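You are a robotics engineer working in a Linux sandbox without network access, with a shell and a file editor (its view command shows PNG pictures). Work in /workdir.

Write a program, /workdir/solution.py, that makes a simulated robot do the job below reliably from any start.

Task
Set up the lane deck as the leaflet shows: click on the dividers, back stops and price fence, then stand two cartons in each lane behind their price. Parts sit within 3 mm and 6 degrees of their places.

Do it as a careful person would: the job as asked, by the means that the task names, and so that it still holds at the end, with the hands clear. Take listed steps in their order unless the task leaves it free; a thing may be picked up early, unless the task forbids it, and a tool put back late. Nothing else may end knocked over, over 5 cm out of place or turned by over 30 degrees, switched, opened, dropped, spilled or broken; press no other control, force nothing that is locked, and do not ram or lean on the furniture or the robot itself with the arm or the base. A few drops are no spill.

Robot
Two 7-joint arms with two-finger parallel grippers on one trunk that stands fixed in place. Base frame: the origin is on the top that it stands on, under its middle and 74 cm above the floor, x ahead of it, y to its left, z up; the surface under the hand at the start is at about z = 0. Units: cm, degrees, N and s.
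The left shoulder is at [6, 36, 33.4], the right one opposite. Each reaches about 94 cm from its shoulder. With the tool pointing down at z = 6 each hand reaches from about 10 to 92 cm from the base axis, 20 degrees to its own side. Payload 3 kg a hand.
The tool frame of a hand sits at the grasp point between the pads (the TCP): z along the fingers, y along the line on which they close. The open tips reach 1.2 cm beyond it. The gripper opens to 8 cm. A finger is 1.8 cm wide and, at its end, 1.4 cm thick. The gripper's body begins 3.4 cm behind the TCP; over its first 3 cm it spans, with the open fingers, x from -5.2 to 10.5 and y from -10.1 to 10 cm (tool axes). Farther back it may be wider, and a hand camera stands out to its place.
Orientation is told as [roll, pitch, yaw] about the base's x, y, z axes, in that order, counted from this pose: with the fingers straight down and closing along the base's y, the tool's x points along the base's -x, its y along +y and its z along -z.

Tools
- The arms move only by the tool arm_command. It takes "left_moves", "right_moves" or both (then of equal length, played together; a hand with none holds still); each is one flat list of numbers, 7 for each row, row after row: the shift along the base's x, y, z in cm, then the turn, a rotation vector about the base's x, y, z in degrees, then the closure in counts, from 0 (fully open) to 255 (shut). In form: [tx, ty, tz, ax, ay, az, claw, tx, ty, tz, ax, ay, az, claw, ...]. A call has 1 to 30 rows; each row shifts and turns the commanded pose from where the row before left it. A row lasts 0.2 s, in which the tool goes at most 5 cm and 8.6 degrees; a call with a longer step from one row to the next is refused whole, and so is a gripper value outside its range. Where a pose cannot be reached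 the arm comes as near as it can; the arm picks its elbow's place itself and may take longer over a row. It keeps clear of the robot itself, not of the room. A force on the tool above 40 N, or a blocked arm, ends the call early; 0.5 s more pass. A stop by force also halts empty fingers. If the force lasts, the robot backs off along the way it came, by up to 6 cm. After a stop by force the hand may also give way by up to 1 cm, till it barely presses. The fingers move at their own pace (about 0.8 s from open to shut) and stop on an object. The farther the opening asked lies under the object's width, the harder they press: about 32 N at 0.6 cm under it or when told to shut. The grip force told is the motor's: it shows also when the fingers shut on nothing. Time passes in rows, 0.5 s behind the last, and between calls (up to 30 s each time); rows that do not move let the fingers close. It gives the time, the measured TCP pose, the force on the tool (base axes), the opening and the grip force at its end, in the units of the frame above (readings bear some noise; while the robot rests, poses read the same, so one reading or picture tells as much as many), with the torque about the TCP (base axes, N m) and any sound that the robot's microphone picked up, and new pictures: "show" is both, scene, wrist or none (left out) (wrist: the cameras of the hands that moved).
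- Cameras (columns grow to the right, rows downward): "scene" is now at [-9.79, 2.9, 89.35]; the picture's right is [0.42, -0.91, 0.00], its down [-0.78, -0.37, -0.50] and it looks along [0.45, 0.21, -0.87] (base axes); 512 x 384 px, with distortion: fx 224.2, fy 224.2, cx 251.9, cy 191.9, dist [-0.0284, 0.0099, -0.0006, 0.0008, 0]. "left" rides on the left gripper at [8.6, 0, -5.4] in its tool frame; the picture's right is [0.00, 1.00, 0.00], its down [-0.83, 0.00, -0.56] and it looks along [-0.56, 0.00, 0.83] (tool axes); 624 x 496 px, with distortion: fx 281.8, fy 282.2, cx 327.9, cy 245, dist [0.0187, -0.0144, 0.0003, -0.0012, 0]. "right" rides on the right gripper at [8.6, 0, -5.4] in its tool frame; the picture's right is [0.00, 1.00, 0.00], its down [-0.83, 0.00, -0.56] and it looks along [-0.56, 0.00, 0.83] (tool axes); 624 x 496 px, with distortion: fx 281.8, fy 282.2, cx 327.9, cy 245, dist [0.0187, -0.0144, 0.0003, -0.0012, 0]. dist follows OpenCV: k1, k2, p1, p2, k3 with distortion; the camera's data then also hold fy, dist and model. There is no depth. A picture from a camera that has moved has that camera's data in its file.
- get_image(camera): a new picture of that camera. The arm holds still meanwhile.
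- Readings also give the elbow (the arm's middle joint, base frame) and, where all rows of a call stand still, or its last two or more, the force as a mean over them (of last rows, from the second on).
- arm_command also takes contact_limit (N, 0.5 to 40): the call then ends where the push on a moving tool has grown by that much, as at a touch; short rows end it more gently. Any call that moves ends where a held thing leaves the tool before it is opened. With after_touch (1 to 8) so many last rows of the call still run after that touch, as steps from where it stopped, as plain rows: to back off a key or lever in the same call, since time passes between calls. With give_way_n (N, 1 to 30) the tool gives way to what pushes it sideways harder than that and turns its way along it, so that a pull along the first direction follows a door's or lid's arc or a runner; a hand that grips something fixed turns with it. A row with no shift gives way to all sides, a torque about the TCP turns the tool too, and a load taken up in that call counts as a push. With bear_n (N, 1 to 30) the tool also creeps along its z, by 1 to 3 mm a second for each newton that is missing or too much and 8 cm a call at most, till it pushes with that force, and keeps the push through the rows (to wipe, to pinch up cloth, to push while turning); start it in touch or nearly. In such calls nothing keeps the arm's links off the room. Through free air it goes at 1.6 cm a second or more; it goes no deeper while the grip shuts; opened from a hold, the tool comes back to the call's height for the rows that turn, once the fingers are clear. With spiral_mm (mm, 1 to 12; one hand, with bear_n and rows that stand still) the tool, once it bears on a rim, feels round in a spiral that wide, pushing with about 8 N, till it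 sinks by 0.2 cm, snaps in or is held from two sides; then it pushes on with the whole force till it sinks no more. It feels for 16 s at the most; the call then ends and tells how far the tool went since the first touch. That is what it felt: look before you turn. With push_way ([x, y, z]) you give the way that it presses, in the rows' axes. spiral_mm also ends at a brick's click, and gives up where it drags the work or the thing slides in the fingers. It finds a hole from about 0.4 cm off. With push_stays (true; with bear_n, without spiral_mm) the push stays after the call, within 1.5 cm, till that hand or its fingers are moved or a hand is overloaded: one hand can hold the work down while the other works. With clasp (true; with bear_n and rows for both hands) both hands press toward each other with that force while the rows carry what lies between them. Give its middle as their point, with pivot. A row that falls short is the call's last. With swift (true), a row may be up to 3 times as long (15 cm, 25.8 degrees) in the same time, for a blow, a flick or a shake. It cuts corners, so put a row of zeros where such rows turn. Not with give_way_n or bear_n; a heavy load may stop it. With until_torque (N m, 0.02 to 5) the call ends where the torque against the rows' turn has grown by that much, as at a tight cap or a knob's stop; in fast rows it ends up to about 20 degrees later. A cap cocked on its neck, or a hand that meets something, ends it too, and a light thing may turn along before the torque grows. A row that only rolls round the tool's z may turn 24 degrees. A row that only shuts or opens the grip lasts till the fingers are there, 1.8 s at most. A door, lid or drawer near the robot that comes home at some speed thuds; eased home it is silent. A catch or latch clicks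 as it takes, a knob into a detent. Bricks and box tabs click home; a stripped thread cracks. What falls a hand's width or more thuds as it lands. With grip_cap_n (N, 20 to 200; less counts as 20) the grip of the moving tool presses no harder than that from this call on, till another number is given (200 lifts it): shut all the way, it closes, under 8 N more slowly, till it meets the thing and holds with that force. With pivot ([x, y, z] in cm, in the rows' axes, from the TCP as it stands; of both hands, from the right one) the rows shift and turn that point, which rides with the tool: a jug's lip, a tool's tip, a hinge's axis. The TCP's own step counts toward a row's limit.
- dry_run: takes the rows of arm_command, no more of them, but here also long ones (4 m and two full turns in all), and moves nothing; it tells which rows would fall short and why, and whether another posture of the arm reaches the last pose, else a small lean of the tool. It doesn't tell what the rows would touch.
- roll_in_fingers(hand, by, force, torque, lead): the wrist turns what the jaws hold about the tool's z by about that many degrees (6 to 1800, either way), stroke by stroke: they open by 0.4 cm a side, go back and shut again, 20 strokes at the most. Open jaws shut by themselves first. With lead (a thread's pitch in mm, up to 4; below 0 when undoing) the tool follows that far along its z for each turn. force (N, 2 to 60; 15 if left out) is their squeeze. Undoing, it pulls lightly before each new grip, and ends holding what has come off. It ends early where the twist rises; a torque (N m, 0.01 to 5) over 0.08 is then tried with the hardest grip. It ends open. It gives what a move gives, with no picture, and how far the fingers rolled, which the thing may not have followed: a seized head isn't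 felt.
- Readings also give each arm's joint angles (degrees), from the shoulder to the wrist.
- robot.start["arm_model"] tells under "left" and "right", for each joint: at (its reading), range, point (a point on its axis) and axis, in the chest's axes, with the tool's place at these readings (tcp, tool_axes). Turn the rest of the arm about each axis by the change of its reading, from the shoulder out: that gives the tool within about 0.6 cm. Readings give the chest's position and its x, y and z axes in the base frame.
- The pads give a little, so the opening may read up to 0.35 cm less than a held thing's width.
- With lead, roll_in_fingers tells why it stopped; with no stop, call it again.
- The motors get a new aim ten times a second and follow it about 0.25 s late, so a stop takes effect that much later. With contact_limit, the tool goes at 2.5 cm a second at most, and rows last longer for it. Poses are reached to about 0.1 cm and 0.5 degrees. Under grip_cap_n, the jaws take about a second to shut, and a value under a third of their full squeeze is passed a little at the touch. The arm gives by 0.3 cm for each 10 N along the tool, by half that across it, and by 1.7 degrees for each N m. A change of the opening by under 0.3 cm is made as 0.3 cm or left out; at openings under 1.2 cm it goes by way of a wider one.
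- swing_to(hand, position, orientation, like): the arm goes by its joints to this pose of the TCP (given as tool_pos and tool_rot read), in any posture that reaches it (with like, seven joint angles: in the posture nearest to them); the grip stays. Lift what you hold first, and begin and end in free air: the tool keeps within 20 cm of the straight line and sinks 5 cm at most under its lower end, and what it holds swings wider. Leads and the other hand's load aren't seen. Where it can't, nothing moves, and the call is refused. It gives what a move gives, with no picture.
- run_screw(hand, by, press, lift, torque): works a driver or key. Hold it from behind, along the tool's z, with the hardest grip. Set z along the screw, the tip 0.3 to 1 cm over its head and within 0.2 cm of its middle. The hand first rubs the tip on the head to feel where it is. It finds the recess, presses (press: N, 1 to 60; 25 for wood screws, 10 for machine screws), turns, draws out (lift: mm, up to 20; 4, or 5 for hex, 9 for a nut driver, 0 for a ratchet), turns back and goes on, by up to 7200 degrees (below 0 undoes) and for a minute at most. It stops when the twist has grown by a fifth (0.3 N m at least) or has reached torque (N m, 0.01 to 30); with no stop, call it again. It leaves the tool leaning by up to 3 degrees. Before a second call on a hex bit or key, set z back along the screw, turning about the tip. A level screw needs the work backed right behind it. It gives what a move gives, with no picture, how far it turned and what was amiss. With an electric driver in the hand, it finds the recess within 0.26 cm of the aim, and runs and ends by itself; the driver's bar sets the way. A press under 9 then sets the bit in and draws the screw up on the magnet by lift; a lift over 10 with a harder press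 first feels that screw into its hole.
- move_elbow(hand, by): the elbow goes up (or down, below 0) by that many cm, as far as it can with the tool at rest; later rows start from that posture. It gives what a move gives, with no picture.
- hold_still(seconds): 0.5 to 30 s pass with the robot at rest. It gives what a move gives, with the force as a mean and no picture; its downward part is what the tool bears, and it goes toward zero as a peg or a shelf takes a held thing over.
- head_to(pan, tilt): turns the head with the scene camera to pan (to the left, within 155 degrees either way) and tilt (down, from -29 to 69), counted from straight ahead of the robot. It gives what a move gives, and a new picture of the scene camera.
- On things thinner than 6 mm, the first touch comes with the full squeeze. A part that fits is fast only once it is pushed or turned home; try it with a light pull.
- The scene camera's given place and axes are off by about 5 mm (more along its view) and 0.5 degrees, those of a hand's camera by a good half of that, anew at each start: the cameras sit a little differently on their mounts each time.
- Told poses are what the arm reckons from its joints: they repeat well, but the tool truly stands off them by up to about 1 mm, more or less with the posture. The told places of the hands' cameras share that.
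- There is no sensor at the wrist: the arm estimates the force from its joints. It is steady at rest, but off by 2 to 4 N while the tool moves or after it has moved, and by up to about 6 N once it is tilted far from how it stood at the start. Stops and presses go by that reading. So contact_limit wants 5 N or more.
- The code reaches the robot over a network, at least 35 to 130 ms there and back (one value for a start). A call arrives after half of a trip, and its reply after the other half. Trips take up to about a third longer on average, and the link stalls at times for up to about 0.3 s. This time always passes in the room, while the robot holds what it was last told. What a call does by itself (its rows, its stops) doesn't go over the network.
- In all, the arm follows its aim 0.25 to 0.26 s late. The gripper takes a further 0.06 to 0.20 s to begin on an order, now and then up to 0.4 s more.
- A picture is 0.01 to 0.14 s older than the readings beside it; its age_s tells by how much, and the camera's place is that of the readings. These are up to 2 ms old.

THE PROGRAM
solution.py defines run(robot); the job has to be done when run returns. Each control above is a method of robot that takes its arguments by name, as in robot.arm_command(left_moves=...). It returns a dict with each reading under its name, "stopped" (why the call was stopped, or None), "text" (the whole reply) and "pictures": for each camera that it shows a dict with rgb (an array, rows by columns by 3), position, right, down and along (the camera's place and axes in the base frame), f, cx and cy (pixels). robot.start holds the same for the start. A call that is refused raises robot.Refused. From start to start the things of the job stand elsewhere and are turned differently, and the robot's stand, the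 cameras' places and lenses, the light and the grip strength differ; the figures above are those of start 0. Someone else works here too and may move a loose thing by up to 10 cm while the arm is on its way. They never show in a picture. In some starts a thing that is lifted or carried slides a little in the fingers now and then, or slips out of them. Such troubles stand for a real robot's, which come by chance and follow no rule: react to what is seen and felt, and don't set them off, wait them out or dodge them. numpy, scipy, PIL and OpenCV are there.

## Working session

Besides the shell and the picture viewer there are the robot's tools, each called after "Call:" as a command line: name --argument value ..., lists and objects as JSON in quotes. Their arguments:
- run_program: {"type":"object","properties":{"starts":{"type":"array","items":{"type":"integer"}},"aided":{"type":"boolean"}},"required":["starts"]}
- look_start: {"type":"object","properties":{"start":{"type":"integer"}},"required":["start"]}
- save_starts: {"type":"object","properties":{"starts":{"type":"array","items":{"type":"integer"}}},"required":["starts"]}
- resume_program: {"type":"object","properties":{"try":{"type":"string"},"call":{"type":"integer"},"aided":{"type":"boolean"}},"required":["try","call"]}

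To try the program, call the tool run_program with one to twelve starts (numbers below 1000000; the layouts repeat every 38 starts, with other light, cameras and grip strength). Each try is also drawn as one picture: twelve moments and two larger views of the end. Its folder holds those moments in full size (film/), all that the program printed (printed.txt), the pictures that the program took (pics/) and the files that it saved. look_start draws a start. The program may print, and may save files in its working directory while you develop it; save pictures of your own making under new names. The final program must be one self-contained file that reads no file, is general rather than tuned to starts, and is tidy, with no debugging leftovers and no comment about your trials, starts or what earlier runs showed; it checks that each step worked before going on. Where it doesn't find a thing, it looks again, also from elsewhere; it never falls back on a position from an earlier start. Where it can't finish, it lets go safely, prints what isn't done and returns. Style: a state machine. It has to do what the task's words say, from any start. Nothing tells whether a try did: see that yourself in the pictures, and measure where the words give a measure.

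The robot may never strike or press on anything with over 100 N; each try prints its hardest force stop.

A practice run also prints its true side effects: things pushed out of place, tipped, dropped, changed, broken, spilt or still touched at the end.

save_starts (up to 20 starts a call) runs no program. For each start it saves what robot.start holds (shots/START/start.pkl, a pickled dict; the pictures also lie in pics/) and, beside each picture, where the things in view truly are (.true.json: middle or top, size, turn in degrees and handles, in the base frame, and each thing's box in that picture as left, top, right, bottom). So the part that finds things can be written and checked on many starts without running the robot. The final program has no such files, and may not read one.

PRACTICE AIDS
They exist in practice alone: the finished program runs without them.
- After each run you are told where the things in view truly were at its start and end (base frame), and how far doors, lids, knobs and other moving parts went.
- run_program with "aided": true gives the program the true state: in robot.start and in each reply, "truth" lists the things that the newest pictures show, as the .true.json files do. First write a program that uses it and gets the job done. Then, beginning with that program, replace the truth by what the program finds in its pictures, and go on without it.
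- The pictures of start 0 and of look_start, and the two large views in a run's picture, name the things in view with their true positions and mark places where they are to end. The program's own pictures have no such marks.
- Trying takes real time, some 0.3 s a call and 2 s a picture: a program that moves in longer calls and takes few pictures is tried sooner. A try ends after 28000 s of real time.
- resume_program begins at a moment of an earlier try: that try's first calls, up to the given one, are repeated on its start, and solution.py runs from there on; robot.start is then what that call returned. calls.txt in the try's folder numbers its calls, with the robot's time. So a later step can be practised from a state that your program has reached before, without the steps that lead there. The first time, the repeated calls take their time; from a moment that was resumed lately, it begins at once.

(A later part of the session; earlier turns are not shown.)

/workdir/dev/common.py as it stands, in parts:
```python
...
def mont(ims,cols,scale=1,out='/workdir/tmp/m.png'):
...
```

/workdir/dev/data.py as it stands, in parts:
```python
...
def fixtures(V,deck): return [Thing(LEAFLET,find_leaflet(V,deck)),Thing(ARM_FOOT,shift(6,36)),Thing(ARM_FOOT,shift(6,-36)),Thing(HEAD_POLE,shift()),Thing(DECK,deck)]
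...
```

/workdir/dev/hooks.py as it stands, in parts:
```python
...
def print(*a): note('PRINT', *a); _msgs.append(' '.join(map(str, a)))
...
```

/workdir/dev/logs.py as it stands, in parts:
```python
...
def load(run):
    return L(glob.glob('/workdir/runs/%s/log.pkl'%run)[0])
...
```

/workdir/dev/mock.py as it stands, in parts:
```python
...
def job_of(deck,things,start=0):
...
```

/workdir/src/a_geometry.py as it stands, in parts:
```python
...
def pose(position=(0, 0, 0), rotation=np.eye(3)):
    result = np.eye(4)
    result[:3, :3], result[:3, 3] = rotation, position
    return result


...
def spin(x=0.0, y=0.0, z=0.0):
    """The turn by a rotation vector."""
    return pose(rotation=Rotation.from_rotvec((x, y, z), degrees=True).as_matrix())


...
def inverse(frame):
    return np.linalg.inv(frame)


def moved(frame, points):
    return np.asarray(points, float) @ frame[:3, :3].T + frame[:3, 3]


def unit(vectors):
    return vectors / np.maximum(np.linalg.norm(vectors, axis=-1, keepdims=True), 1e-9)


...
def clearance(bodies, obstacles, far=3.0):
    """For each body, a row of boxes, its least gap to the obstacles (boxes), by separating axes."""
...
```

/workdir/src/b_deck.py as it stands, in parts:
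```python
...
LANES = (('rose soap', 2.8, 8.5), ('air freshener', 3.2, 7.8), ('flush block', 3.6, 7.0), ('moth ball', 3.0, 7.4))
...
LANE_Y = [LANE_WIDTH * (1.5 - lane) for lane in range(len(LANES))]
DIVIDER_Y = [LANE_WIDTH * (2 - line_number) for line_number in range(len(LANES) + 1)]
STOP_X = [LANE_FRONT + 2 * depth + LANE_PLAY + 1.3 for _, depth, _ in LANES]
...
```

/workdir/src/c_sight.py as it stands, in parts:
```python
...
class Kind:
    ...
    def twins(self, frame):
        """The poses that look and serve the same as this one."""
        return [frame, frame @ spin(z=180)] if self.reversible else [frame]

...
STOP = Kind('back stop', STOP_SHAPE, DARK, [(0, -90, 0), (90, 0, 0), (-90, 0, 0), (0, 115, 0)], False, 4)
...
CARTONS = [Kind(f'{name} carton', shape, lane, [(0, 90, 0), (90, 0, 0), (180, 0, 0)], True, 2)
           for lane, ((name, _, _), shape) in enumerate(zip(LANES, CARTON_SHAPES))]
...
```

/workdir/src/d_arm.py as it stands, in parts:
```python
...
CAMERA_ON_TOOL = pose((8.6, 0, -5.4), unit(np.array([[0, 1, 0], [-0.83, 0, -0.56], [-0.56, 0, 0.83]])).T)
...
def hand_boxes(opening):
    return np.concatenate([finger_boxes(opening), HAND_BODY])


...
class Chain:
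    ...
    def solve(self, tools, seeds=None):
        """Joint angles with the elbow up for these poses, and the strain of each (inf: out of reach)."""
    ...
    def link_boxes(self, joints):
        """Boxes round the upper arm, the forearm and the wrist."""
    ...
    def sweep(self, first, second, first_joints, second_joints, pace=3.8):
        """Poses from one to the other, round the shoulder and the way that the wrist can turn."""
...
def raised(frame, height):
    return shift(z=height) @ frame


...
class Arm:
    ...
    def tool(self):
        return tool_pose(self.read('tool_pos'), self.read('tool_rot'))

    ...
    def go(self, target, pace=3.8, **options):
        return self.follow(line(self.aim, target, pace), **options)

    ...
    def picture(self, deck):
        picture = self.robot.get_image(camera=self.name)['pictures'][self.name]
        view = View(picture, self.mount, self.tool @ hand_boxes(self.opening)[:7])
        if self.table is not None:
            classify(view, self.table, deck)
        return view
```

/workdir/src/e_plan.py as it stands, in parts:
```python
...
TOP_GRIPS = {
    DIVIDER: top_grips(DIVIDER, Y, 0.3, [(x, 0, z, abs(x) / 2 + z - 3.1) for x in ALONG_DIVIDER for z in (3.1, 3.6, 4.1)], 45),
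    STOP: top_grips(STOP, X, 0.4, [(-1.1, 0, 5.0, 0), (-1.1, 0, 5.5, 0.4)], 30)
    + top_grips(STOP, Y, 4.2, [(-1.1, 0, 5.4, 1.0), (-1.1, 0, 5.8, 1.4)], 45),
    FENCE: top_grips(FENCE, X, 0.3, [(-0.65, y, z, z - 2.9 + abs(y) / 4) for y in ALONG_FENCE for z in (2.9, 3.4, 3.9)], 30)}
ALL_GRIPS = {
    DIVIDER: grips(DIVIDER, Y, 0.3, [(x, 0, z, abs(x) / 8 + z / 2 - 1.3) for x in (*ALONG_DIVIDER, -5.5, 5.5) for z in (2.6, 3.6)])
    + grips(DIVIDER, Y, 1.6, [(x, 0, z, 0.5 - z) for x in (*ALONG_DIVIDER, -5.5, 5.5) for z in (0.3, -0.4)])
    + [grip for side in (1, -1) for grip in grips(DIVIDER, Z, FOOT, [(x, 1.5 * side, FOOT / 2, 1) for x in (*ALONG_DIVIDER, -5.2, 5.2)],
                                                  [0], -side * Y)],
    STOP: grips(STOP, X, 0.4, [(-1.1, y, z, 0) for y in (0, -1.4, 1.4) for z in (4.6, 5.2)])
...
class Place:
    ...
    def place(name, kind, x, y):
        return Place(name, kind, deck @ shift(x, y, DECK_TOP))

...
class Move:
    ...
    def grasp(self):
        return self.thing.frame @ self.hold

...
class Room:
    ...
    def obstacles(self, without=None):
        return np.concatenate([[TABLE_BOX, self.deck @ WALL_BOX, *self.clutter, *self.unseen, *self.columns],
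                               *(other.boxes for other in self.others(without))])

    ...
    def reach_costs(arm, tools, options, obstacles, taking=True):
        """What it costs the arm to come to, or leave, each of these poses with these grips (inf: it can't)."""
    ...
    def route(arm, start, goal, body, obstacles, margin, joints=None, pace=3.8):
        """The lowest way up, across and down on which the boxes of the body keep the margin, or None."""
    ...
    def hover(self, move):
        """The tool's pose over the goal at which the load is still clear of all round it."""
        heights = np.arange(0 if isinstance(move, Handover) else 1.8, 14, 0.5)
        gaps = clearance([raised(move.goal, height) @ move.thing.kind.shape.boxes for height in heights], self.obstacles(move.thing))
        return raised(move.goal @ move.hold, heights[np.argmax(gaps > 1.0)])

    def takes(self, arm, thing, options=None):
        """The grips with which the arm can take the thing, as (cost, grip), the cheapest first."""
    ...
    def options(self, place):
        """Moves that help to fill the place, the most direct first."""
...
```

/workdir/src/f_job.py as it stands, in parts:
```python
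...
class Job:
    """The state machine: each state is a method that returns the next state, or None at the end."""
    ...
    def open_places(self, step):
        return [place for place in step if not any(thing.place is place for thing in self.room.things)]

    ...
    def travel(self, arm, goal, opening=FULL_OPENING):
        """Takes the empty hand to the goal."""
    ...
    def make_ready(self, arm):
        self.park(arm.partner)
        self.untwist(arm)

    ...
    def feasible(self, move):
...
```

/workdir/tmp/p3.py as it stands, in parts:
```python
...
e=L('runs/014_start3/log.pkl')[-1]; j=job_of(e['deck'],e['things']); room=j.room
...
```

View /workdir/runs/019_start10/film.png

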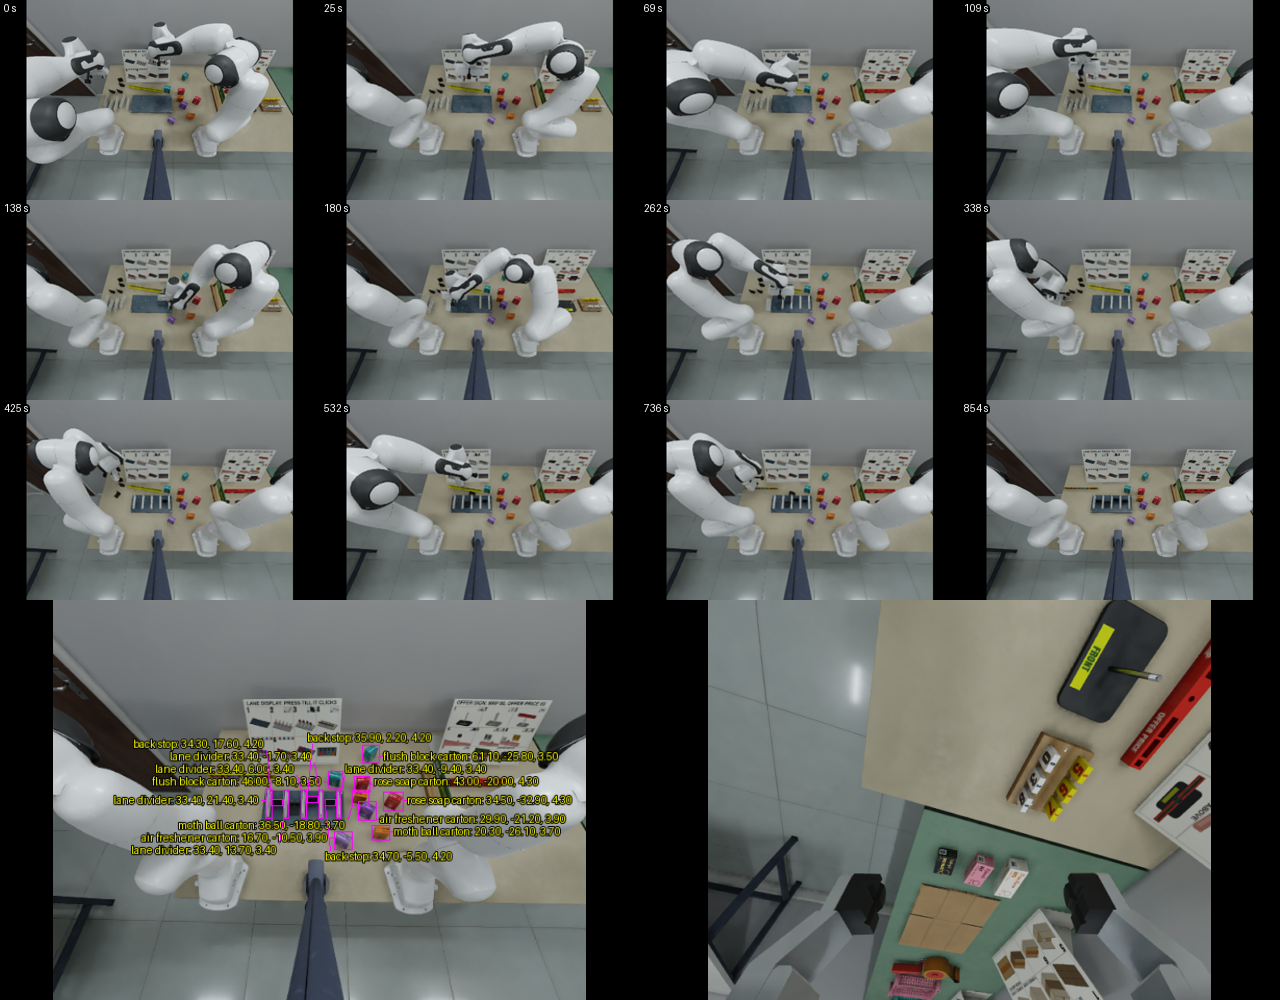

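```bash
cd /workdir; grep -n "PLAN\|PRINT\|HEARD" runs/019_start10/notes.txt | sed -E 's/ q \[[^]]*\]//' | cut -c1-190; python3 - <<'E'
from dev.logs import *
l=load('019_start10'); e=l[-1]
for n,f,p in e['things']: print(n,p,moved(inverse(e['deck']),f[:3,3]),f[2,:3])
E
```

```text
59:  PLAN Move right divider [31.5 27.   2. ] -> divider 5 [33.29 -9.46  1.4 ] grip [0.  0.  3.6] 0.3 z [ 0.  0. -1.] cost 1.5 cpu 4.0
85:  #90 arm_c right rows=5 t=139.6 [33.33, -9.41, 5.01] [0.1, 0.0, 0.1] F [-2.2, -5.5, 17.6] w 0.24 e 61.98 HEARD snap
91:  PLAN Move right divider [34.13 32.1   2.  ] -> divider 4 [33.31 -1.76  1.4 ] grip [0.  0.  3.1] 0.3 z [ 0.  0. -1.] cost 0.0 cpu 5.8
118:  #106 arm_c right rows=5 t=164.3 [33.31, -1.73, 4.47] [0.0, 0.0, 0.1] F [-3.0, -4.8, 14.9] w 0.27 e 59.91 HEARD snap
124:  PLAN Move right divider [30.73 37.07  2.  ] -> divider 3 [33.32  5.94  1.4 ] grip [0.  0.  3.1] 0.3 z [-0.26  0.   -0.97] cost 2.2 cpu 2.6
146:PRINT divider: it slipped from the fingers
179:  PLAN Move left divider [34.52 46.67  2.  ] -> divider 3 [33.32  5.94  1.4 ] grip [0.  0.  3.1] 0.3 z [-0.26  0.   -0.97] cost 0.7 cpu 2.0
203:  #152 arm_c left rows=3 t=239.2 [33.31, 6.07, 4.47] [-0.3, 15.0, -0.5] F [0.8, 2.0, 1.0] w 0.27 e 59.49 HEARD snap STOPPED stopped in row 3 (left hand): it sank and bears again, or is h
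210:  PLAN Move left divider [29.23 41.79  2.  ] -> divider 2 [33.33 13.64  1.4 ] grip [0.  0.  3.1] 0.3 z [ 0.5   0.   -0.87] cost 2.5 cpu 0.6
234:  #168 arm_c left rows=5 t=258.6 [33.23, 13.72, 4.48] [-0.2, 30.2, -0.1] F [-2.4, 6.6, 15.9] w 0.27 e 58.81 HEARD snap
241:  PLAN Handover right divider [31.34 26.67  0.56] -> None [44.79 11.57 18.21] grip [5.2  1.5  0.42] 0.85 z [ 0. -1.  0.] cost 12.0 cpu 4.4
286:  PLAN Move left divider [35.39 47.94  2.  ] -> divider 1 [33.35 21.34  1.4 ] grip [0.  0.  3.1] 0.3 z [ 0.26  0.   -0.97] cost 1.0 cpu 1.9
309:  #217 arm_c left rows=5 t=348.0 [33.32, 21.48, 4.52] [-0.2, 15.5, -0.2] F [-2.9, 9.2, 17.7] w 0.27 e 63.18 HEARD snap
341:  PLAN Move left back stop [44.61 36.    2.8 ] -> back stop 4 [34.6  -5.61  1.4 ] grip [-1.1  0.   5. ] 0.4 z [ 0.  0. -1.] cost 0.0 cpu 1.9
362:PRINT back stop: it slipped from the fingers
392:  PLAN Move left back stop [44.22 43.24  2.8 ] -> back stop 4 [34.6  -5.61  1.4 ] grip [-1.1  0.   5. ] 0.4 z [ 0.  0. -1.] cost 0.0 cpu 1.4
417:  #269 arm_c left rows=1 t=412.7 [33.53, -5.63, 6.32] [0.4, -0.1, -90.3] F [-0.5, 2.7, 15.1] w 0.35 e 59.48 HEARD snap
423:  PLAN Move left back stop [57.71 37.97  2.8 ] -> back stop 3 [35.81  2.09  1.4 ] grip [-1.1  0.   5. ] 0.4 z [ 0.   -0.26 -0.97] cost 0.6 cpu 1.2
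448:  #287 arm_c left rows=1 t=442.3 [34.76, 2.27, 6.44] [0.2, -15.1, -90.3] F [-5.9, 9.7, 23.2] w 0.35 e 61.2 HEARD snap
454:  PLAN Move left back stop [51.67 35.32  2.8 ] -> back stop 2 [35.03  9.79  1.4 ] grip [-1.1  0.   5. ] 0.4 z [ 0.   -0.26 -0.97] cost 2.4 cpu 0.4
477:  #304 arm_c left rows=5 t=467.9 [33.96, 9.96, 6.41] [0.0, 14.8, 89.9] F [-1.3, 3.5, 17.5] w 0.35 e 62.61 HEARD snap
483:  PLAN Handover left back stop [40.88 38.49  1.3 ] -> None [43.09 12.   17.35] grip [1.  0.  0.4] 4.2 z [-0.87  0.    0.5 ] cost 9.4 cpu 2.3
511:PRINT back stop: the other hand did not get it
515:  #331 arm_c left rows=1 t=519.9 [42.32, 12.06, 12.21] [-179.5, 79.0, 0.8] F [1.4, 1.3, -5.3] w 4.89 e 55.7 HEARD thud
516:  #332 arm_c left rows=4 t=521.2 [37.34, 12.09, 11.26] [-179.7, 79.0, 0.6] F [0.8, 2.4, -2.1] w 4.89 e 54.6 HEARD pop
517:PRINT back stop: it was put down where it hung
540:PRINT a back stop is no longer where it was
551:  PLAN Move right back stop [31.94  9.44  4.56] -> None [19.32  5.97  0.  ] grip [-1.1  1.4  5.2] 0.4 z [ 0.  0. -1.] cost 3.1 cpu 2.8
558:PRINT back stop: it is not where it was seen
644:  PLAN Move left price fence [47.2  12.79  1.7 ] -> None [48.37 35.92  0.  ] grip [-0.65  1.6   2.9 ] 0.3 z [ 0.   -0.26 -0.97] cost 4.3 cpu 3.5
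673:  PLAN Handover left back stop [42.32  5.96  1.06] -> None [45.33 14.27 19.05] grip [-1.4  0.   0.6] 4.2 z [0.87 0.   0.5 ] cost 10.5 cpu 2.5
722:  PLAN Move right back stop [48.32  5.92  2.8 ] -> None [35.37 35.94  0.  ] grip [-1.1  0.   5. ] 0.4 z [ 0.  0. -1.] cost 2.9 cpu 2.6
751:  PLAN Move right back stop [35.37 35.94  2.8 ] -> back stop 1 [34.24 17.49  1.4 ] grip [-1.1  0.   5. ] 0.4 z [ 0.  0. -1.] cost 0.3 cpu 2.2
774:  #511 arm_c right rows=1 t=837.3 [33.15, 17.36, 6.38] [-0.3, 0.3, 89.5] F [1.4, -8.2, 17.9] w 0.35 e 54.3 HEARD snap
780:PRINT no way to set the back stop 2
784:PRINT not done: back stop 2, price fence, rear flush block carton, rear moth ball carton, rear air freshener carton, rear rose soap carton, front flush block carton, front moth ball cart
rose soap carton None [  9.54 -26.02  -0.  ] [ 0. -0.  1.]
rose soap carton None [  1.12 -38.87  -0.  ] [ 0. -0.  1.]
air freshener carton None [-16.64 -16.56  -0.  ] [0. 0. 1.]
air freshener carton None [ -3.46 -27.22  -0.  ] [0. 0. 1.]
flush block carton None [ 12.59 -14.08  -0.  ] [-0.  0.  1.]
flush block carton None [ 27.65 -31.82  -0.  ] [ 0. -0.  1.]
moth ball carton None [-12.99 -32.15  -0.  ] [-0. -0.  1.]
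moth ball carton None [  3.09 -24.79  -0.  ] [ 0. -0.  1.]
back stop back stop 3 [ 2.5  -3.85  1.4 ] [0. 0. 1.]
back stop back stop 4 [  1.3  -11.55   1.4 ] [0. 0. 1.]
price fence None [15. 30.  0.] [0. 0. 1.]
divider divider 5 [  0.  -15.4   1.4] [0. 0. 1.]
divider divider 2 [0.  7.7 1.4] [0. 0. 1.]
divider divider 3 [0.  0.  1.4] [0. 0. 1.]
divider divider 4 [ 0.  -7.7  1.4] [0. 0. 1.]
divider divider 1 [ 0.  15.4  1.4] [0. 0. 1.]
back stop None [ 1.96 30.02  0.  ] [0. 0. 1.]
back stop None [0.36 3.9  2.62] [1.   0.01 0.01]
head's pole None [-33.31  -6.     0.  ] [0. 0. 1.]
arm's foot None [-27.36  30.01   0.  ] [0. 0. 1.]
arm's foot None [-27.24 -41.99   0.  ] [0. 0. 1.]
leaflet None [23.   4.5  0. ] [0. 0. 1.]
deck None [0. 0. 0.] [0. 0. 1.]
```

```bash
cd /workdir; cp -r src bak/src_05; cat > tmp/r1.py <<'E'
from dev.mock import *
l=L('runs/019_start5/log.pkl'); e=l[-1]; j=job_of(e['deck'],e['things']); r=j.room
t=r.things[e['move'][0]]; t.frame=e['move'][2]; t.place=j.steps[4][-1]; print(t.place.name)
t=[t for t in r.things if not t.place][0]; p=j.open_places(j.steps[4])[0]; print(p.name,t.middle,t.upright)
goals=np.array(p.kind.twins(p.frame))
for a in j.arms:
    tk=r.takes(a,t); print(a.name,len(tk))
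    for g in TOP_GRIPS[t.kind]:
        c=r.reach_costs(a,goals@g.tool,[g]*2,r.obstacles(t),False)
        if np.isfinite(c).any(): print('  ',g.tool[:3,3],g.width,g.tool[:3,2],c, [round(k,1) for k,h in tk if h is g])
for m in list(r.options(p))[:10]: print(type(m).__name__,m.arm.name,m.place,m.cost,j.feasible(m))
print('=====')
l=L('runs/019_start10/log.pkl'); e=l[-1]; j=job_of(e['deck'],e['things']); r=j.room
t=r.things[e['move'][0]]; t.frame=e['move'][2]; t.place=j.steps[1][-1]; print(t.place.name)
t=[t for t in r.things if not t.place and t.kind is STOP][0]; print(inverse(r.deck)@t.frame)
for a in j.arms:
    tk=r.takes(a,t); print(a.name,len(tk))
    for c,g in tk[:8]: print('  ',c,g.tool[:3,3],g.width,g.tool[:3,2])
for g in ALL_GRIPS[STOP]:
    gap=clearance([t.frame@g.tool@g.hand_before],r.obstacles(t))[0]
    if gap>-.3: print(g.tool[:3,3],g.width,g.tool[:3,2],g.tool[:3,1],'%.2f'%gap)
E
python3 -m tmp.r1
```

```text
front rose soap carton
front air freshener carton [ 21.03 -13.97   3.9 ] True
left 46
right 20
=====
back stop 1
[[ 0.01 -0.01 -1.    0.36]
 [-0.01  1.   -0.01  3.9 ]
 [ 1.    0.01  0.01  2.62]
 [ 0.    0.    0.    1.  ]]
left 4
   0.8894027713344164 [ 0.8  -1.6   0.42] 0.85 [-1.  0.  0.]
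   1.089595924914619 [0.8  1.6  0.42] 0.85 [-1.  0.  0.]
   1.772582545328064 [0.8  1.6  0.42] 0.85 [-0.97  0.26  0.  ]
   1.9752858087365466 [ 0.8  -1.6   0.42] 0.85 [-0.97 -0.26  0.  ]
right 6
   0.8894307792548453 [ 0.8  -1.6   0.42] 0.85 [-1.  0.  0.]
   1.0648509941296376 [0.8  1.6  0.42] 0.85 [-1.  0.  0.]
   1.5413411199259537 [ 0.8  -1.6   0.42] 0.85 [-0.97 -0.26  0.  ]
   3.3895555750828477 [ 0.8  -1.6   0.42] 0.85 [-1.  0.  0.]
   3.4233752262949713 [0.8  1.6  0.42] 0.85 [-1.  0.  0.]
   4.013507044778574 [0.8  1.6  0.42] 0.85 [-0.97  0.26  0.  ]
[ 0.8  -1.6   0.42] 0.85 [-1.  0.  0.] [0. 0. 1.] 0.56
[ 0.8  -1.6   0.42] 0.85 [-1.  0.  0.] [-0. -0. -1.] 0.56
[ 0.8  -1.6   0.42] 0.85 [-0.97 -0.26  0.  ] [0. 0. 1.] 0.31
[0.8  1.6  0.42] 0.85 [-1.  0.  0.] [0. 0. 1.] 0.47
[0.8  1.6  0.42] 0.85 [-1.  0.  0.] [-0. -0. -1.] 0.47
[0.8  1.6  0.42] 0.85 [-0.97  0.26  0.  ] [-0. -0. -1.] 0.24
```

```bash
cd /workdir; cat > tmp/r1.py <<'E'
from dev.mock import *
l=L('runs/019_start5/log.pkl'); e=l[-1]; j=job_of(e['deck'],e['things']); r=j.room
t=[t for t in r.things if not t.place and t.kind is CARTONS[1]][0]; p=j.open_places(j.steps[4])[0]; print(p.name,t.middle,t.upright)
goals=np.array(p.kind.twins(p.frame))
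for a in j.arms:
    tk=r.takes(a,t); print(a.name,len(tk))
    for g in TOP_GRIPS[t.kind]:
        c=r.reach_costs(a,goals@g.tool,[g]*2,r.obstacles(t),False)
        if np.isfinite(c).any() and any(h is g for k,h in tk): print('  ',g.tool[:3,3],g.width,g.tool[:3,2],c, [round(k,1) for k,h in tk if h is g])
for m in list(r.options(p))[:14]:
    a=m.arm
    print(type(m).__name__,a.name,m.place and m.place.name,m.cost,m.grasp[:3,0],(m.goal@m.hold)[:3,0],a.chain.solve([m.grasp,m.goal@m.hold])[0].round(),bool(r.route(a,m.grasp,r.hover(m),m.body,r.obstacles(t),1.0)),j.feasible(m))
E
python3 -m tmp.r1; sed -n '676,683p' runs/019_start5/notes.txt | cut -c1-300
```

```text
front air freshener carton [ 21.03 -13.97   3.9 ] True
left 46
right 20
Move left None 1.7098375237690904 [-0.93  0.36  0.  ] [ 0.71 -0.71  0.  ] [[  73.   24.    0.  132.    0.   24.   52.]
 [  65.   21.    0.  137.   -0.   22. -160.]] False False
Move left None 2.0138995577994674 [ 0.9  -0.35 -0.26] [-0.68  0.68 -0.26] [[  69.   27.    2.  125.   16.   40. -144.]
 [  76.   22.  -13.  144.  -19.    0.   39.]] False False
Move left None 2.209837529112403 [ 0.93 -0.36 -0.  ] [ 0.71 -0.71  0.  ] [[  73.   24.    0.  132.    0.   24. -128.]
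 [  65.   21.    0.  137.   -0.   22. -160.]] False False
Move left None 2.329955284102437 [-0.9   0.35  0.26] [ 0.97 -0.    0.26] [[ 69.  26.   2. 125.  16.  40.  36.]
 [ 72.  20.  -8. 139. -37.  18. -80.]] False False
Move left None 2.547470529393738 [-0.93  0.36  0.  ] [0.71 0.71 0.  ] [[ 73.  24.   0. 132.   0.  24.  52.]
 [ 43.  30.   0. 121.  -0.  29. -92.]] False False
  #419 arm_c right rows=4 t=603.2 [28.27, 9.56, 8.61] [-0.4, 0.0, 0.0] F [0.6, -0.1, -1.3] w 5.46 e 58.21 q [13, 30, 47, 133, -41, 34, 93]
STATE release
  #420 arm_c right rows=1 t=604.2 [28.27, 9.56, 8.61] [-0.4, 0.0, 0.0] F [0.5, 0.1, -1.0] w 6.16 e 58.21 q [13, 30, 47, 133, -41, 34, 93]
  #421 arm_c right rows=4 t=605.5 [28.32, 9.58, 13.64] [-0.4, 0.0, 0.0] F [1.1, -1.8, -0.2] w 6.16 e 60.9 q [6, 22, 56, 134, -32, 37, 86]
STATE choose
  PLAN Move right rose soap carton [ 43.92 -14.43   4.25] -> front rose soap carton [28.26 32.64  1.4 ] grip [0.  0.  7.2] 5.5 z [ 0.26  0.   -0.97] cost 0.9 cpu 9.6
STATE approach
  #424 arm_c right rows=28 t=621.5 [43.94, -14.55, 12.15] [-0.4, -15.0, -163.5] F [1.0, -1.0, 1.0] w 6.76 e 48.98 q [-53, 58, 81, 135, -58, 71, -128]
```

```bash
cd /workdir; cat > tmp/r1.py <<'E'
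from dev.mock import *
l=L('runs/019_start5/log.pkl'); e=l[-1]; j=job_of(e['deck'],e['things']); r=j.room
t=[t for t in r.things if not t.place and t.kind is CARTONS[1]][0]; p=j.open_places(j.steps[4])[0]; print(p.name,t.middle,t.upright)
goals=np.array(p.kind.twins(p.frame))
for a in j.arms:
    tk=r.takes(a,t); print(a.name,len(tk))
    for g in TOP_GRIPS[t.kind]:
        c=r.reach_costs(a,goals@g.tool,[g]*2,r.obstacles(t),False)
        if np.isfinite(c).any(): print('  put',g.tool[:3,3],g.width,g.tool[:3,2],g.tool[:3,1],c, [round(k,1) for k,h in tk if h is g])
    for k,g in tk[:8]: print('  take',g.tool[:3,3],g.width,g.tool[:3,2],g.tool[:3,1],k, a.chain.solve([t.frame@g.tool])[0].round())
m=next(r.options(p)); a=m.arm
ob=r.obstacles(t); print(m.goal[:3,3])
for h in (0,2,4,8,12,16):
    ends=[raised(m.grasp,h),raised(r.hover(m),h)]
    print(h,clearance(np.array(ends)[:,None]@m.body,np.array([*ob,*a.keep_out])),a.chain.solve(ends)[1])
    first=a.chain.solve(ends[:1])[0][0]; ac=a.chain.sweep(*ends,first,a.chain.solve(ends[1:])[0][0]); q,s=a.chain.solve(ac)
    print('   ',clearance(np.array(ac)[:,None]@m.body,np.array([*ob,*a.keep_out])).min(),s.max(),clearance(a.chain.link_boxes(q)[:,1:],np.array([*ob,*a.keep_out]),far=.1).min())
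E
python3 -m tmp.r1
```

```text
front air freshener carton [ 21.03 -13.97   3.9 ] True
left 46
  take [0.  0.  6.5] 5.5 [ 0.  0. -1.] [-0. -1. -0.] 0.009118269322693495 [[ 73.  24.   0. 132.   0.  24.  52.]]
  take [0.  0.  6.5] 5.5 [ 0.  0. -1.] [0. 1. 0.] 0.009118274666006355 [[  73.   24.    0.  132.    0.   24. -128.]]
  take [0.  0.  6.5] 5.5 [ 0.26  0.   -0.97] [-0. -1. -0.] 0.26102552995117284 [[ 69.  27.   2. 125.  16.  40.  36.]]
  take [0.  0.  6.5] 5.5 [ 0.26  0.   -0.97] [0. 1. 0.] 0.2610285106651637 [[  69.   27.    2.  125.   16.   40. -144.]]
  take [0.  0.  6.5] 5.5 [-0.26  0.   -0.97] [-0. -1. -0.] 0.28875026327895154 [[ 82.  24. -10. 136. -34.  14.  85.]]
  take [0.  0.  6.5] 5.5 [-0.26  0.   -0.97] [0. 1. 0.] 0.28875355240910194 [[ 82.  24. -10. 136. -34.  14. -95.]]
  take [0.  0.  7.1] 5.5 [ 0.  0. -1.] [-0. -1. -0.] 0.6091152761384866 [[ 73.  23.   0. 132.   0.  25.  52.]]
  take [0.  0.  7.1] 5.5 [ 0.  0. -1.] [0. 1. 0.] 0.6091152814530161 [[  73.   23.    0.  132.    0.   25. -128.]]
right 20
  put [0.  0.  7.6] 5.5 [ 0.  0. -1.] [0. 1. 0.] [ inf 0.99] []
  put [0.  0.  7.6] 5.5 [ 0.  0. -1.] [-0. -1. -0.] [0.99  inf] []
  take [0.  0.  6.5] 3.2 [ 0.    0.5  -0.87] [1. 0. 0.] 2.000111120062614 [[ 59.   6.  -1. 159.  -7.  44.  -4.]]
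  take [0.  0.  6.5] 3.2 [ 0.    0.5  -0.87] [-1. -0. -0.] 2.0001681257805437 [[  59.    6.   -1.  159.   -7.   44. -184.]]
  take [0.  0.  6.5] 5.5 [ 0.71  0.   -0.71] [-0. -1. -0.] 2.4193542688158316 [[ 34.   9.   3. 161.  51.  51.  12.]]
  take [0.  0.  6.5] 5.5 [ 0.71  0.   -0.71] [0. 1. 0.] 2.4219695176575655 [[  34.    9.    3.  161.   51.   51. -168.]]
  take [0.  0.  7.1] 5.5 [ 0.71  0.   -0.71] [-0. -1. -0.] 3.0488932439787284 [[ 34.   7.   3. 161.  50.  52.  13.]]
  take [0.  0.  7.1] 5.5 [ 0.71  0.   -0.71] [0. 1. 0.] 3.0519005779576687 [[  34.    7.    3.  161.   50.   52. -167.]]
  take [0.  0.  6.5] 5.5 [ 0.5   0.   -0.87] [-0. -1. -0.] 3.0786528252993057 [[ 44.   2.   3. 167.  53.  35.  18.]]
  take [0.  0.  6.5] 5.5 [ 0.5   0.   -0.87] [0. 1. 0.] 3.090367958605511 [[  44.    2.    3.  167.   53.   35. -162.]]
[27.39 -8.91  0.  ]
0 [-0.   1.8] [0. 0.]
    0.0641073968056407 1.1104206634223171e-08 0.1
2 [0.95 3.  ] [0. 0.]
    1.0626483315509603 1.0739826730627375e-08 0.1
4 [0.95 3.  ] [0. 0.]
    1.0626483315509603 1.0172639631497648e-08 0.1
8 [0.95 3.  ] [0. 0.]
    1.0626483315509603 9.150519416841152e-09 0.1
12 [0.95 3.  ] [0. 0.]
    1.0626483315509603 8.539500600491445e-09 0.1
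16 [0.95 3.  ] [0. 0.]
    1.0626483315509603 8.159080185295135e-09 0.1
```

```bash
cd /workdir; ls runs | head -30; ls runs/001*/pics runs/002*/pics | head -60; ls tmp | head -100; cat mk.sh
```

```text
002_start1
004_start1
005_start1
006_start1
007_start1
008_start0
008_start8
009_start0
009_start14
009_start18
009_start19
009_start24
009_start25
009_start8
009_start9
010_start1
010_start14
011_start1
014_start2
014_start3
015_start2
015_start3
015_start4
016_start1
017_start1
017_start2
017_start5
018_start1
018_start10
018_start11
runs/002_start1/pics:
000_left.json
000_left.png
000_right.json
000_right.png
000_scene.json
000_scene.png
a.py
a1.py
a2.py
a3.py
ag.py
ba.py
base.py
cal1.pkl
col
col.pkl
col.py
colplot.py
d1.py
d2.py
decks.pkl
ev1.py
ev2.py
exp1.py
exp2.py
faces.py
gmm.py
gmm2.pkl
gmm3.pkl
gmmout.py
m.png
m2.png
mont.py
notes.txt
o1.txt
o2.txt
p1.py
p2.py
p3.py
r1.py
s1.py
sc.py
survey_job.py
t1.out
t1.py
t2.py
t3.py
t4.py
v1.py
v2.py
v3.py
cd /workdir; cat src/a_geometry.py src/b_deck.py src/c_shapes.py src/c_sight.py src/d_arm.py src/e_plan.py $1 > solution.py; python3 -m py_compile solution.pyls: cannot access 'runs/001*/pics': No such file or directory
```

```bash
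cd /workdir; cat > tmp/exp3.py <<'E'
import pickle
def run(robot):
    j=Job(robot); state=j.clear_view
    while state.__name__!='choose': state=state()
    r=j.room; leaf=r.fixtures[-1].frame; face=leaf@spin(y=20); out=[]
    arm=j.arms[1]; j.make_ready(arm)
    for y,s,d in ((-14.5,7.5,17),(-14.3,7.2,13),(-14.6,7.0,12.6),(-14.0,6.8,12.3),(-14.9,7.3,12.3),(-14.4,6.5,12.2),(-14.2,6.7,12.2),(5,7,14),(15,7,14)):
        cam=face@pose((-d,y,s-1.5),np.array([[0,-1,0],[0,0,-1],[1,0,0]]).T)
        tool=cam@inverse(CAMERA_ON_TOOL)
        print(tool[:3,3],clearance([tool@hand_boxes(8)],r.obstacles()))
        if not out: j.travel(arm,tool)
        elif clearance([tool@hand_boxes(8)],r.obstacles())[0]>0.3: arm.go(tool,1.0,contact_limit=6)
        v=arm.picture(r.deck); out.append((v.rgb,inverse(face)@v.frame,v.focal,v.centre))
    pickle.dump(out,open('leaf.pkl','wb'))
E
cat src/a_geometry.py src/b_deck.py src/c_shapes.py src/c_sight.py src/d_arm.py src/e_plan.py src/f_job.py tmp/exp3.py > solution.py; python3 -m py_compile solution.py
```

```text
(no output)
```

Call:
run_program --starts '[1]' --aided true

```text
start 1: the program ran to its end; ended at 127 s after 86 calls; force stops 0; side effects: none; picture: runs/020_start1/film.png
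truly, at the start (base frame, cm): rose soap carton middle [42.0, -27.7, 4.3], turned -7.0 degrees; rose soap carton middle [41.7, -37.0, 4.3], turned -8.0 degrees; air freshener carton middle [24.4, -26.4, 3.9], turned -98.0 degrees; air freshener carton middle [25.3, -34.3, 3.9], turned -117.0 degrees; flush block carton middle [56.1, -16.4, 3.5], turned -126.0 degrees; flush block carton middle [59.3, -32.3, 3.5], turned -86.0 degrees; moth ball carton middle [31.8, -22.7, 3.7], turned -87.0 degrees; moth ball carton middle [33.8, -35.2, 3.7], turned -85.0 degrees; lane divider middle [28.8, 43.3, 2.0], turned -83.0 degrees; lane divider middle [29.4, 36.5, 2.0], turned -87.0 degrees; lane divider middle [31.6, 30.8, 2.0], turned -92.0 degrees; lane divider middle [33.1, 26.5, 2.0], turned -94.0 degrees; lane divider middle [34.5, 22.4, 2.0], turned -91.0 degrees; back stop middle [41.2, 38.3, 2.8], turned -114.0 degrees; back stop middle [45.6, 16.8, 2.8], turned -97.0 degrees; back stop middle [44.5, 28.2, 2.8], turned -108.0 degrees
truly, at the end (base frame, cm): rose soap carton middle [42.0, -27.7, 4.3], turned -7.0 degrees; rose soap carton middle [41.7, -37.0, 4.3], turned -8.0 degrees; air freshener carton middle [24.4, -26.4, 3.9], turned -98.0 degrees; air freshener carton middle [25.3, -34.3, 3.9], turned -117.0 degrees; flush block carton middle [56.1, -16.4, 3.5], turned -126.0 degrees; flush block carton middle [59.3, -32.3, 3.5], turned -86.0 degrees; moth ball carton middle [31.8, -22.7, 3.7], turned -87.0 degrees; moth ball carton middle [33.8, -35.2, 3.7], turned -85.0 degrees; lane divider middle [28.8, 43.3, 2.0], turned -83.0 degrees; lane divider middle [29.4, 36.5, 2.0], turned -87.0 degrees; lane divider middle [31.6, 30.8, 2.0], turned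 -92.0 degrees; lane divider middle [33.1, 26.5, 2.0], turned -94.0 degrees; lane divider middle [34.5, 22.4, 2.0], turned -91.0 degrees; back stop middle [41.2, 38.3, 2.8], turned -114.0 degrees; back stop middle [45.6, 16.8, 2.8], turned -97.0 degrees; back stop middle [44.5, 28.2, 2.8], turned -108.0 degrees
[49.06043995 -3.01295536  4.41529045] [-7.94057653]
[52.71171511 -2.73776803  2.76530209] [-9.59056489]
[53.02529587 -3.03137792  2.4405555 ] [-9.91531147]
[53.22640876 -2.42711187  2.15001094] [-9.99336099]
[53.41590113 -3.3234026   2.61985725] [-9.73600973]
[53.22600425 -2.82720489  1.83390114] [-9.67725119]
[53.29027858 -2.62583975  2.02183966] [-9.86518972]
[51.30671281 16.53740324  2.91938371] [-9.43648327]
[51.10095164 26.53528613  2.91938371] [-9.43648327]
```

```bash
cd /workdir; sed -i 's/\[\[0,-1,0\],\[0,0,-1\],\[1,0,0\]\]/[[0,1,0],[0,0,1],[1,0,0]]/; s/s-1.5/s+1.5/' tmp/exp3.py; cat src/a_geometry.py src/b_deck.py src/c_shapes.py src/c_sight.py src/d_arm.py src/e_plan.py src/f_job.py tmp/exp3.py > solution.py; python3 - <<'E'
from dev.mock import *
l=L('runs/019_start5/log.pkl'); e=l[-1]; j=job_of(e['deck'],e['things']); r=j.room
leaf=r.fixtures[-1].frame; face=leaf@spin(y=20)
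for y,s,d in ((-14.5,7.5,17),(-14.3,7.2,13),(-14.2,6.7,12.2)):
    cam=face@pose((-d,y,s+1.5),np.array([[0,1,0],[0,0,1],[1,0,0]]).T); tool=cam@inverse(CAMERA_ON_TOOL)
    print(tool[:3,3],clearance([tool@hand_boxes(8)],r.obstacles()),j.arms[1].chain.solve([tool]))
E
```

```text
[55.13  8.5  14.96] [3.] (array([[ 54.53,  28.18, -13.07, 114.61, -60.43,  19.95,  97.08]]), array([0.12]))
[58.78  8.82 13.31] [1.82] (array([[ 54.22,  34.2 , -15.42, 108.65, -55.37,  17.52,  92.02]]), array([0.12]))
[59.36  8.94 12.56] [1.02] (array([[ 54.59,  35.88, -16.27, 107.39, -54.36,  16.76,  91.45]]), array([0.13]))
```

Call:
run_program --starts '[5]' --aided true

```text
start 5: the program ran to its end; ended at 156 s after 100 calls; force stops 0; side effects: none; picture: runs/021_start5/film.png
truly, at the start (base frame, cm): rose soap carton middle [42.5, -2.0, 4.3], turned -82.0 degrees; rose soap carton middle [44.0, -14.5, 4.3], turned -73.0 degrees; air freshener carton middle [19.3, 7.9, 3.9], turned -95.0 degrees; air freshener carton middle [21.1, -14.0, 3.9], turned -111.0 degrees; flush block carton middle [49.1, 4.6, 3.5], turned -56.0 degrees; flush block carton middle [54.1, -8.3, 3.5], turned -101.0 degrees; moth ball carton middle [32.4, -6.1, 3.7], turned -80.0 degrees; moth ball carton middle [35.5, -15.6, 3.7], turned -95.0 degrees; lane divider middle [22.6, 64.9, 2.0], turned -83.0 degrees; lane divider middle [29.8, 58.7, 2.0], turned -91.0 degrees; lane divider middle [32.0, 55.0, 2.0], turned -93.0 degrees; lane divider middle [32.0, 47.9, 2.0], turned -87.0 degrees; lane divider middle [26.5, 43.2, 2.0], turned -93.0 degrees; back stop middle [42.2, 60.6, 2.8], turned -97.0 degrees; back stop middle [45.6, 45.6, 2.8], turned -97.0 degrees; back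 stop middle [47.8, 58.6, 2.8], turned -123.0 degrees
truly, at the end (base frame, cm): rose soap carton middle [42.5, -2.0, 4.3], turned -82.0 degrees; air freshener carton middle [19.3, 7.9, 3.9], turned -95.0 degrees; air freshener carton middle [21.1, -14.0, 3.9], turned -111.0 degrees; flush block carton middle [49.1, 4.6, 3.5], turned -56.0 degrees; flush block carton middle [54.1, -8.3, 3.5], turned -101.0 degrees; moth ball carton middle [32.4, -6.1, 3.7], turned -80.0 degrees; lane divider middle [22.6, 64.9, 2.0], turned -83.0 degrees; lane divider middle [29.8, 58.7, 2.0], turned -91.0 degrees; lane divider middle [32.0, 55.0, 2.0], turned -93.0 degrees; lane divider middle [32.0, 47.9, 2.0], turned -87.0 degrees; lane divider middle [26.5, 43.2, 2.0], turned -93.0 degrees; back stop middle [42.2, 60.6, 2.8], turned -97.0 degrees; back stop middle [45.6, 45.6, 2.8], turned -97.0 degrees; back stop middle [47.8, 58.6, 2.8], turned -123.0 degrees; back stop middle [52.6, 49.0, 2.8], turned -61.0 degrees; price fence middle [47.7, 25.2, 1.7], turned 71.0 degrees
[55.14401204  8.52445923 14.95651254] [3.]
[58.79032818  8.85899927 13.30652418] [1.82402402]
[59.10864311  8.57052872 12.9817776 ] [1.42402402]
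[59.29990082  9.17798599 12.69123303] [1.12402402]
[59.50394657  8.28489598 13.16107934] [1.12402402]
[59.306004    8.77793932 12.37512323] [1.02402402]
[59.36699456  8.98032327 12.56306175] [1.02402402]
[57.07199512 28.10876785 13.4606058 ] [2.82402402]
[56.70364251 38.10198137 13.4606058 ] [2.82402402]
```

```bash
cd /workdir; python3 - <<'E'
from dev.logs import *
o=L(glob.glob('runs/021*/leaf.pkl')[0]); ims=[]
ys,ss=np.meshgrid(np.arange(-9,-21.5,-1/100),np.arange(12,2,-1/100))
P=np.stack([0*ys,ys,ss],-1)
for rgb,f,fo,c in o[:7]:
    loc=(P-f[:3,3])@f[:3,:3]; px=np.float32(loc[...,:2]/loc[...,2:]*fo+c)
    ims.append(cv2.remap(rgb,px,None,cv2.INTER_CUBIC))
import pickle; pickle.dump(ims,open('tmp/leaf.pkl','wb'))
mont([ims[5]],1)
E
```

```text
(no output)
```

View /workdir/tmp/m.png

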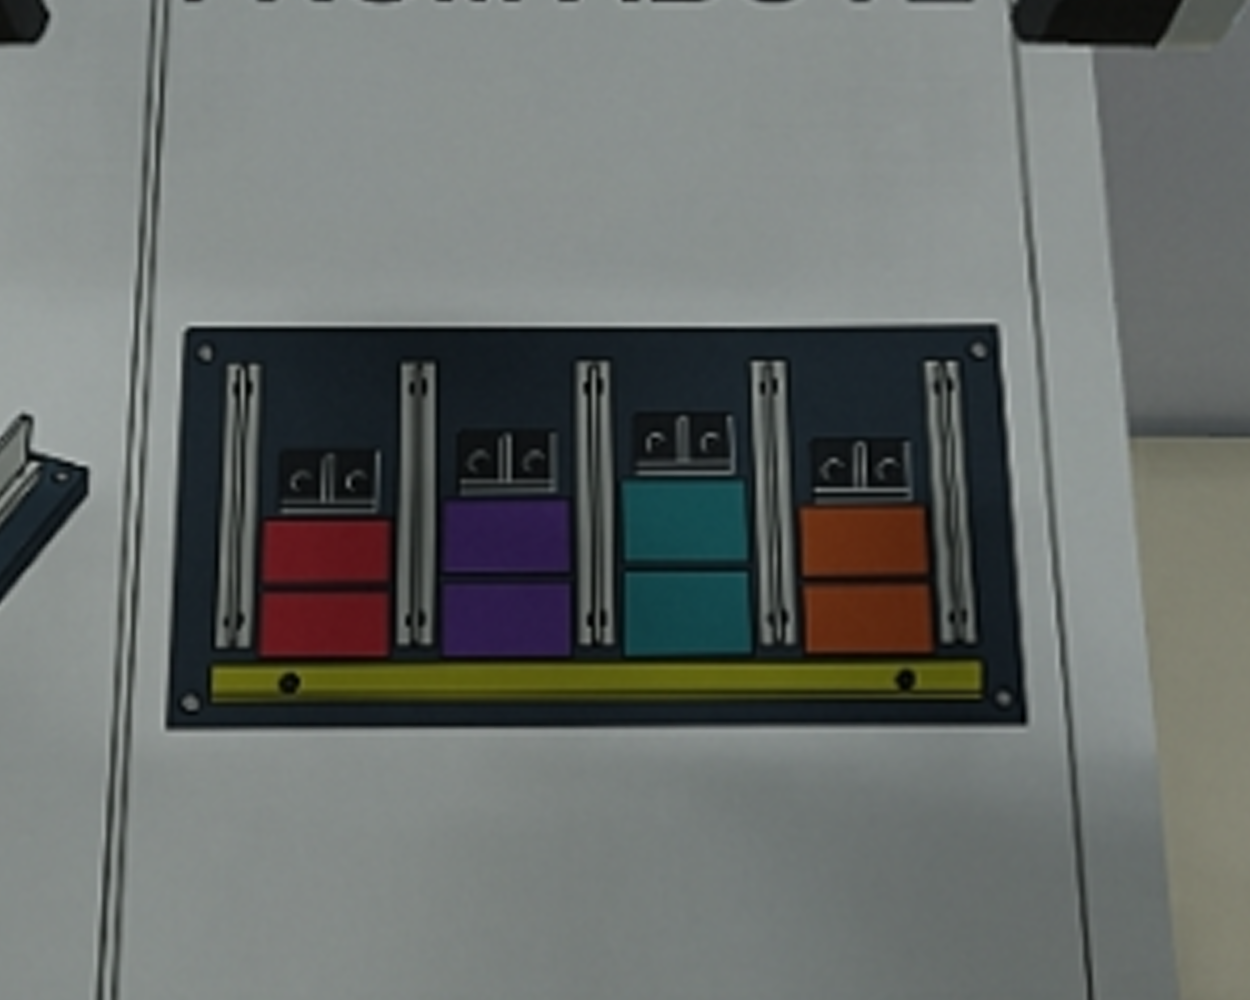

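```bash
cd /workdir; cat > tmp/lf.py <<'E'
from dev.logs import *
ims=L('tmp/leaf.pkl'); outs=[]
for im in ims[1:]:
    g=cv2.GaussianBlur(im.mean(-1),(0,0),1.5); m=np.uint8(g<0.55*np.median(g[760:900,300:900]))
    m=cv2.morphologyEx(m,cv2.MORPH_OPEN,np.ones((15,15))); 
    cs=cv2.findContours(cv2.morphologyEx(m,cv2.MORPH_CLOSE,np.ones((41,41))),cv2.RETR_EXTERNAL,cv2.CHAIN_APPROX_NONE)[0]
    c=max([c for c in cs if 250<c[:,0,1].mean()<750],key=cv2.contourArea)[:,0].astype(float)
    q=np.array([c[(c@d).argmax()] for d in ((-1,-1),(1,-1),(1,1),(-1,1))]); lines=[]
    for a,b in zip(q,np.roll(q,-1,0)):
        u=unit(b-a); n=np.array([-u[1],u[0]]); t=(c-a)@u; s=c[(abs((c-a)@n)<6)&(t>20)&(t<np.linalg.norm(b-a)-20)]
        mu=s.mean(0); n=np.linalg.svd(s-mu,full_matrices=False)[2][1]; lines.append(np.r_[n,-n@mu])
    q=np.array([np.cross(lines[i-1],lines[i]) for i in range(4)]); q=q[:,:2]/q[:,2:]
    S=40; dst=np.float32([((20-y)*S,(10-x)*S) for x,y in ((7.4,17.8),(7.4,-17.8),(-9.3,-17.8),(-9.3,17.8))])
    outs.append(np.float32(cv2.warpPerspective(im,cv2.getPerspectiveTransform(np.float32(q),dst),(1600,860),flags=cv2.INTER_CUBIC)))
o=np.mean(outs,0); mont([o*1.6],1)
xs=10-np.arange(860)/40
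for lane,y in enumerate(LANE_Y):
    col=o[:,int((20-y-1.9)*40):int((20-y+1.9)*40)].mean(1).max(1); d=np.gradient(col)
    pk=[i for i in range(1,859) if abs(d[i])>1.2 and abs(d[i])>=abs(d[i-1]) and abs(d[i])>abs(d[i+1])]
    print(LANES[lane],'stop face',STOP_X[lane]-1.3,' '.join('%.2f%s'%(xs[i]-0.5*(abs(d[i+1])-abs(d[i-1]))/(2*abs(d[i])-abs(d[i-1])-abs(d[i+1]))/40,'+' if d[i]>0 else '-') for i in pk))
for y in DIVIDER_Y[1:2]:
    col=o[:,int((20-y-.6)*40):int((20-y-.4)*40)].mean(1).max(1); d=np.gradient(col)
    print([('%.2f'%xs[i]) for i in range(1,859) if abs(d[i])>2 and abs(d[i])>=abs(d[i-1]) and abs(d[i])>abs(d[i+1])])
E
python3 -m tmp.lf
```

```text
('rose soap', 2.8, 8.5) stop face -0.40000000000000013 7.47- 7.19+ 2.19- 1.24+ 0.05+ -0.17- -0.39+ -0.60- -0.85+ -3.35- -3.89+ -6.45- -6.80+ -7.06- -7.11- -7.67+ -7.87- -8.06+ -8.24- -8.44+ -9.07- -9.37+ -9.63-
('air freshener', 3.2, 7.8) stop face 0.4000000000000006 7.83+ 7.47- 7.21+ 2.96- 1.98+ 1.75- 1.07- 0.85+ 0.65- 0.46+ 0.21- -0.07+ -2.99- -3.52+ -6.51- -6.79+ -7.05- -7.88- -8.08+ -8.27- -8.48+ -9.11- -9.37+ -9.63-
('flush block', 3.6, 7.0) stop face 1.2000000000000004 7.81+ 7.45- 7.20+ 3.75- 2.81+ 2.54- 1.93- 1.64+ 1.40- 1.20+ 1.00- 0.74+ 0.71+ -2.59- -3.09+ -6.41- -6.80+ -7.07- -7.84- -8.04+ -8.25- -8.52+ -9.01- -9.36+ -9.59-
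('moth ball', 3.0, 7.4) stop face 2.220446049250313e-16 7.80+ 7.46- 7.17+ 2.61- 2.58- 1.65+ 0.45+ 0.23- 0.05+ -0.15- -0.42+ -3.20- -3.64+ -6.43- -6.78+ -7.11- -7.85- -8.03+ -8.22- -8.42+ -9.03- -9.35+ -9.60-
['7.47', '7.20', '5.92', '-6.02', '-6.27', '-6.80', '-7.88', '-8.07', '-8.25', '-8.45', '-9.35', '-9.62']
```

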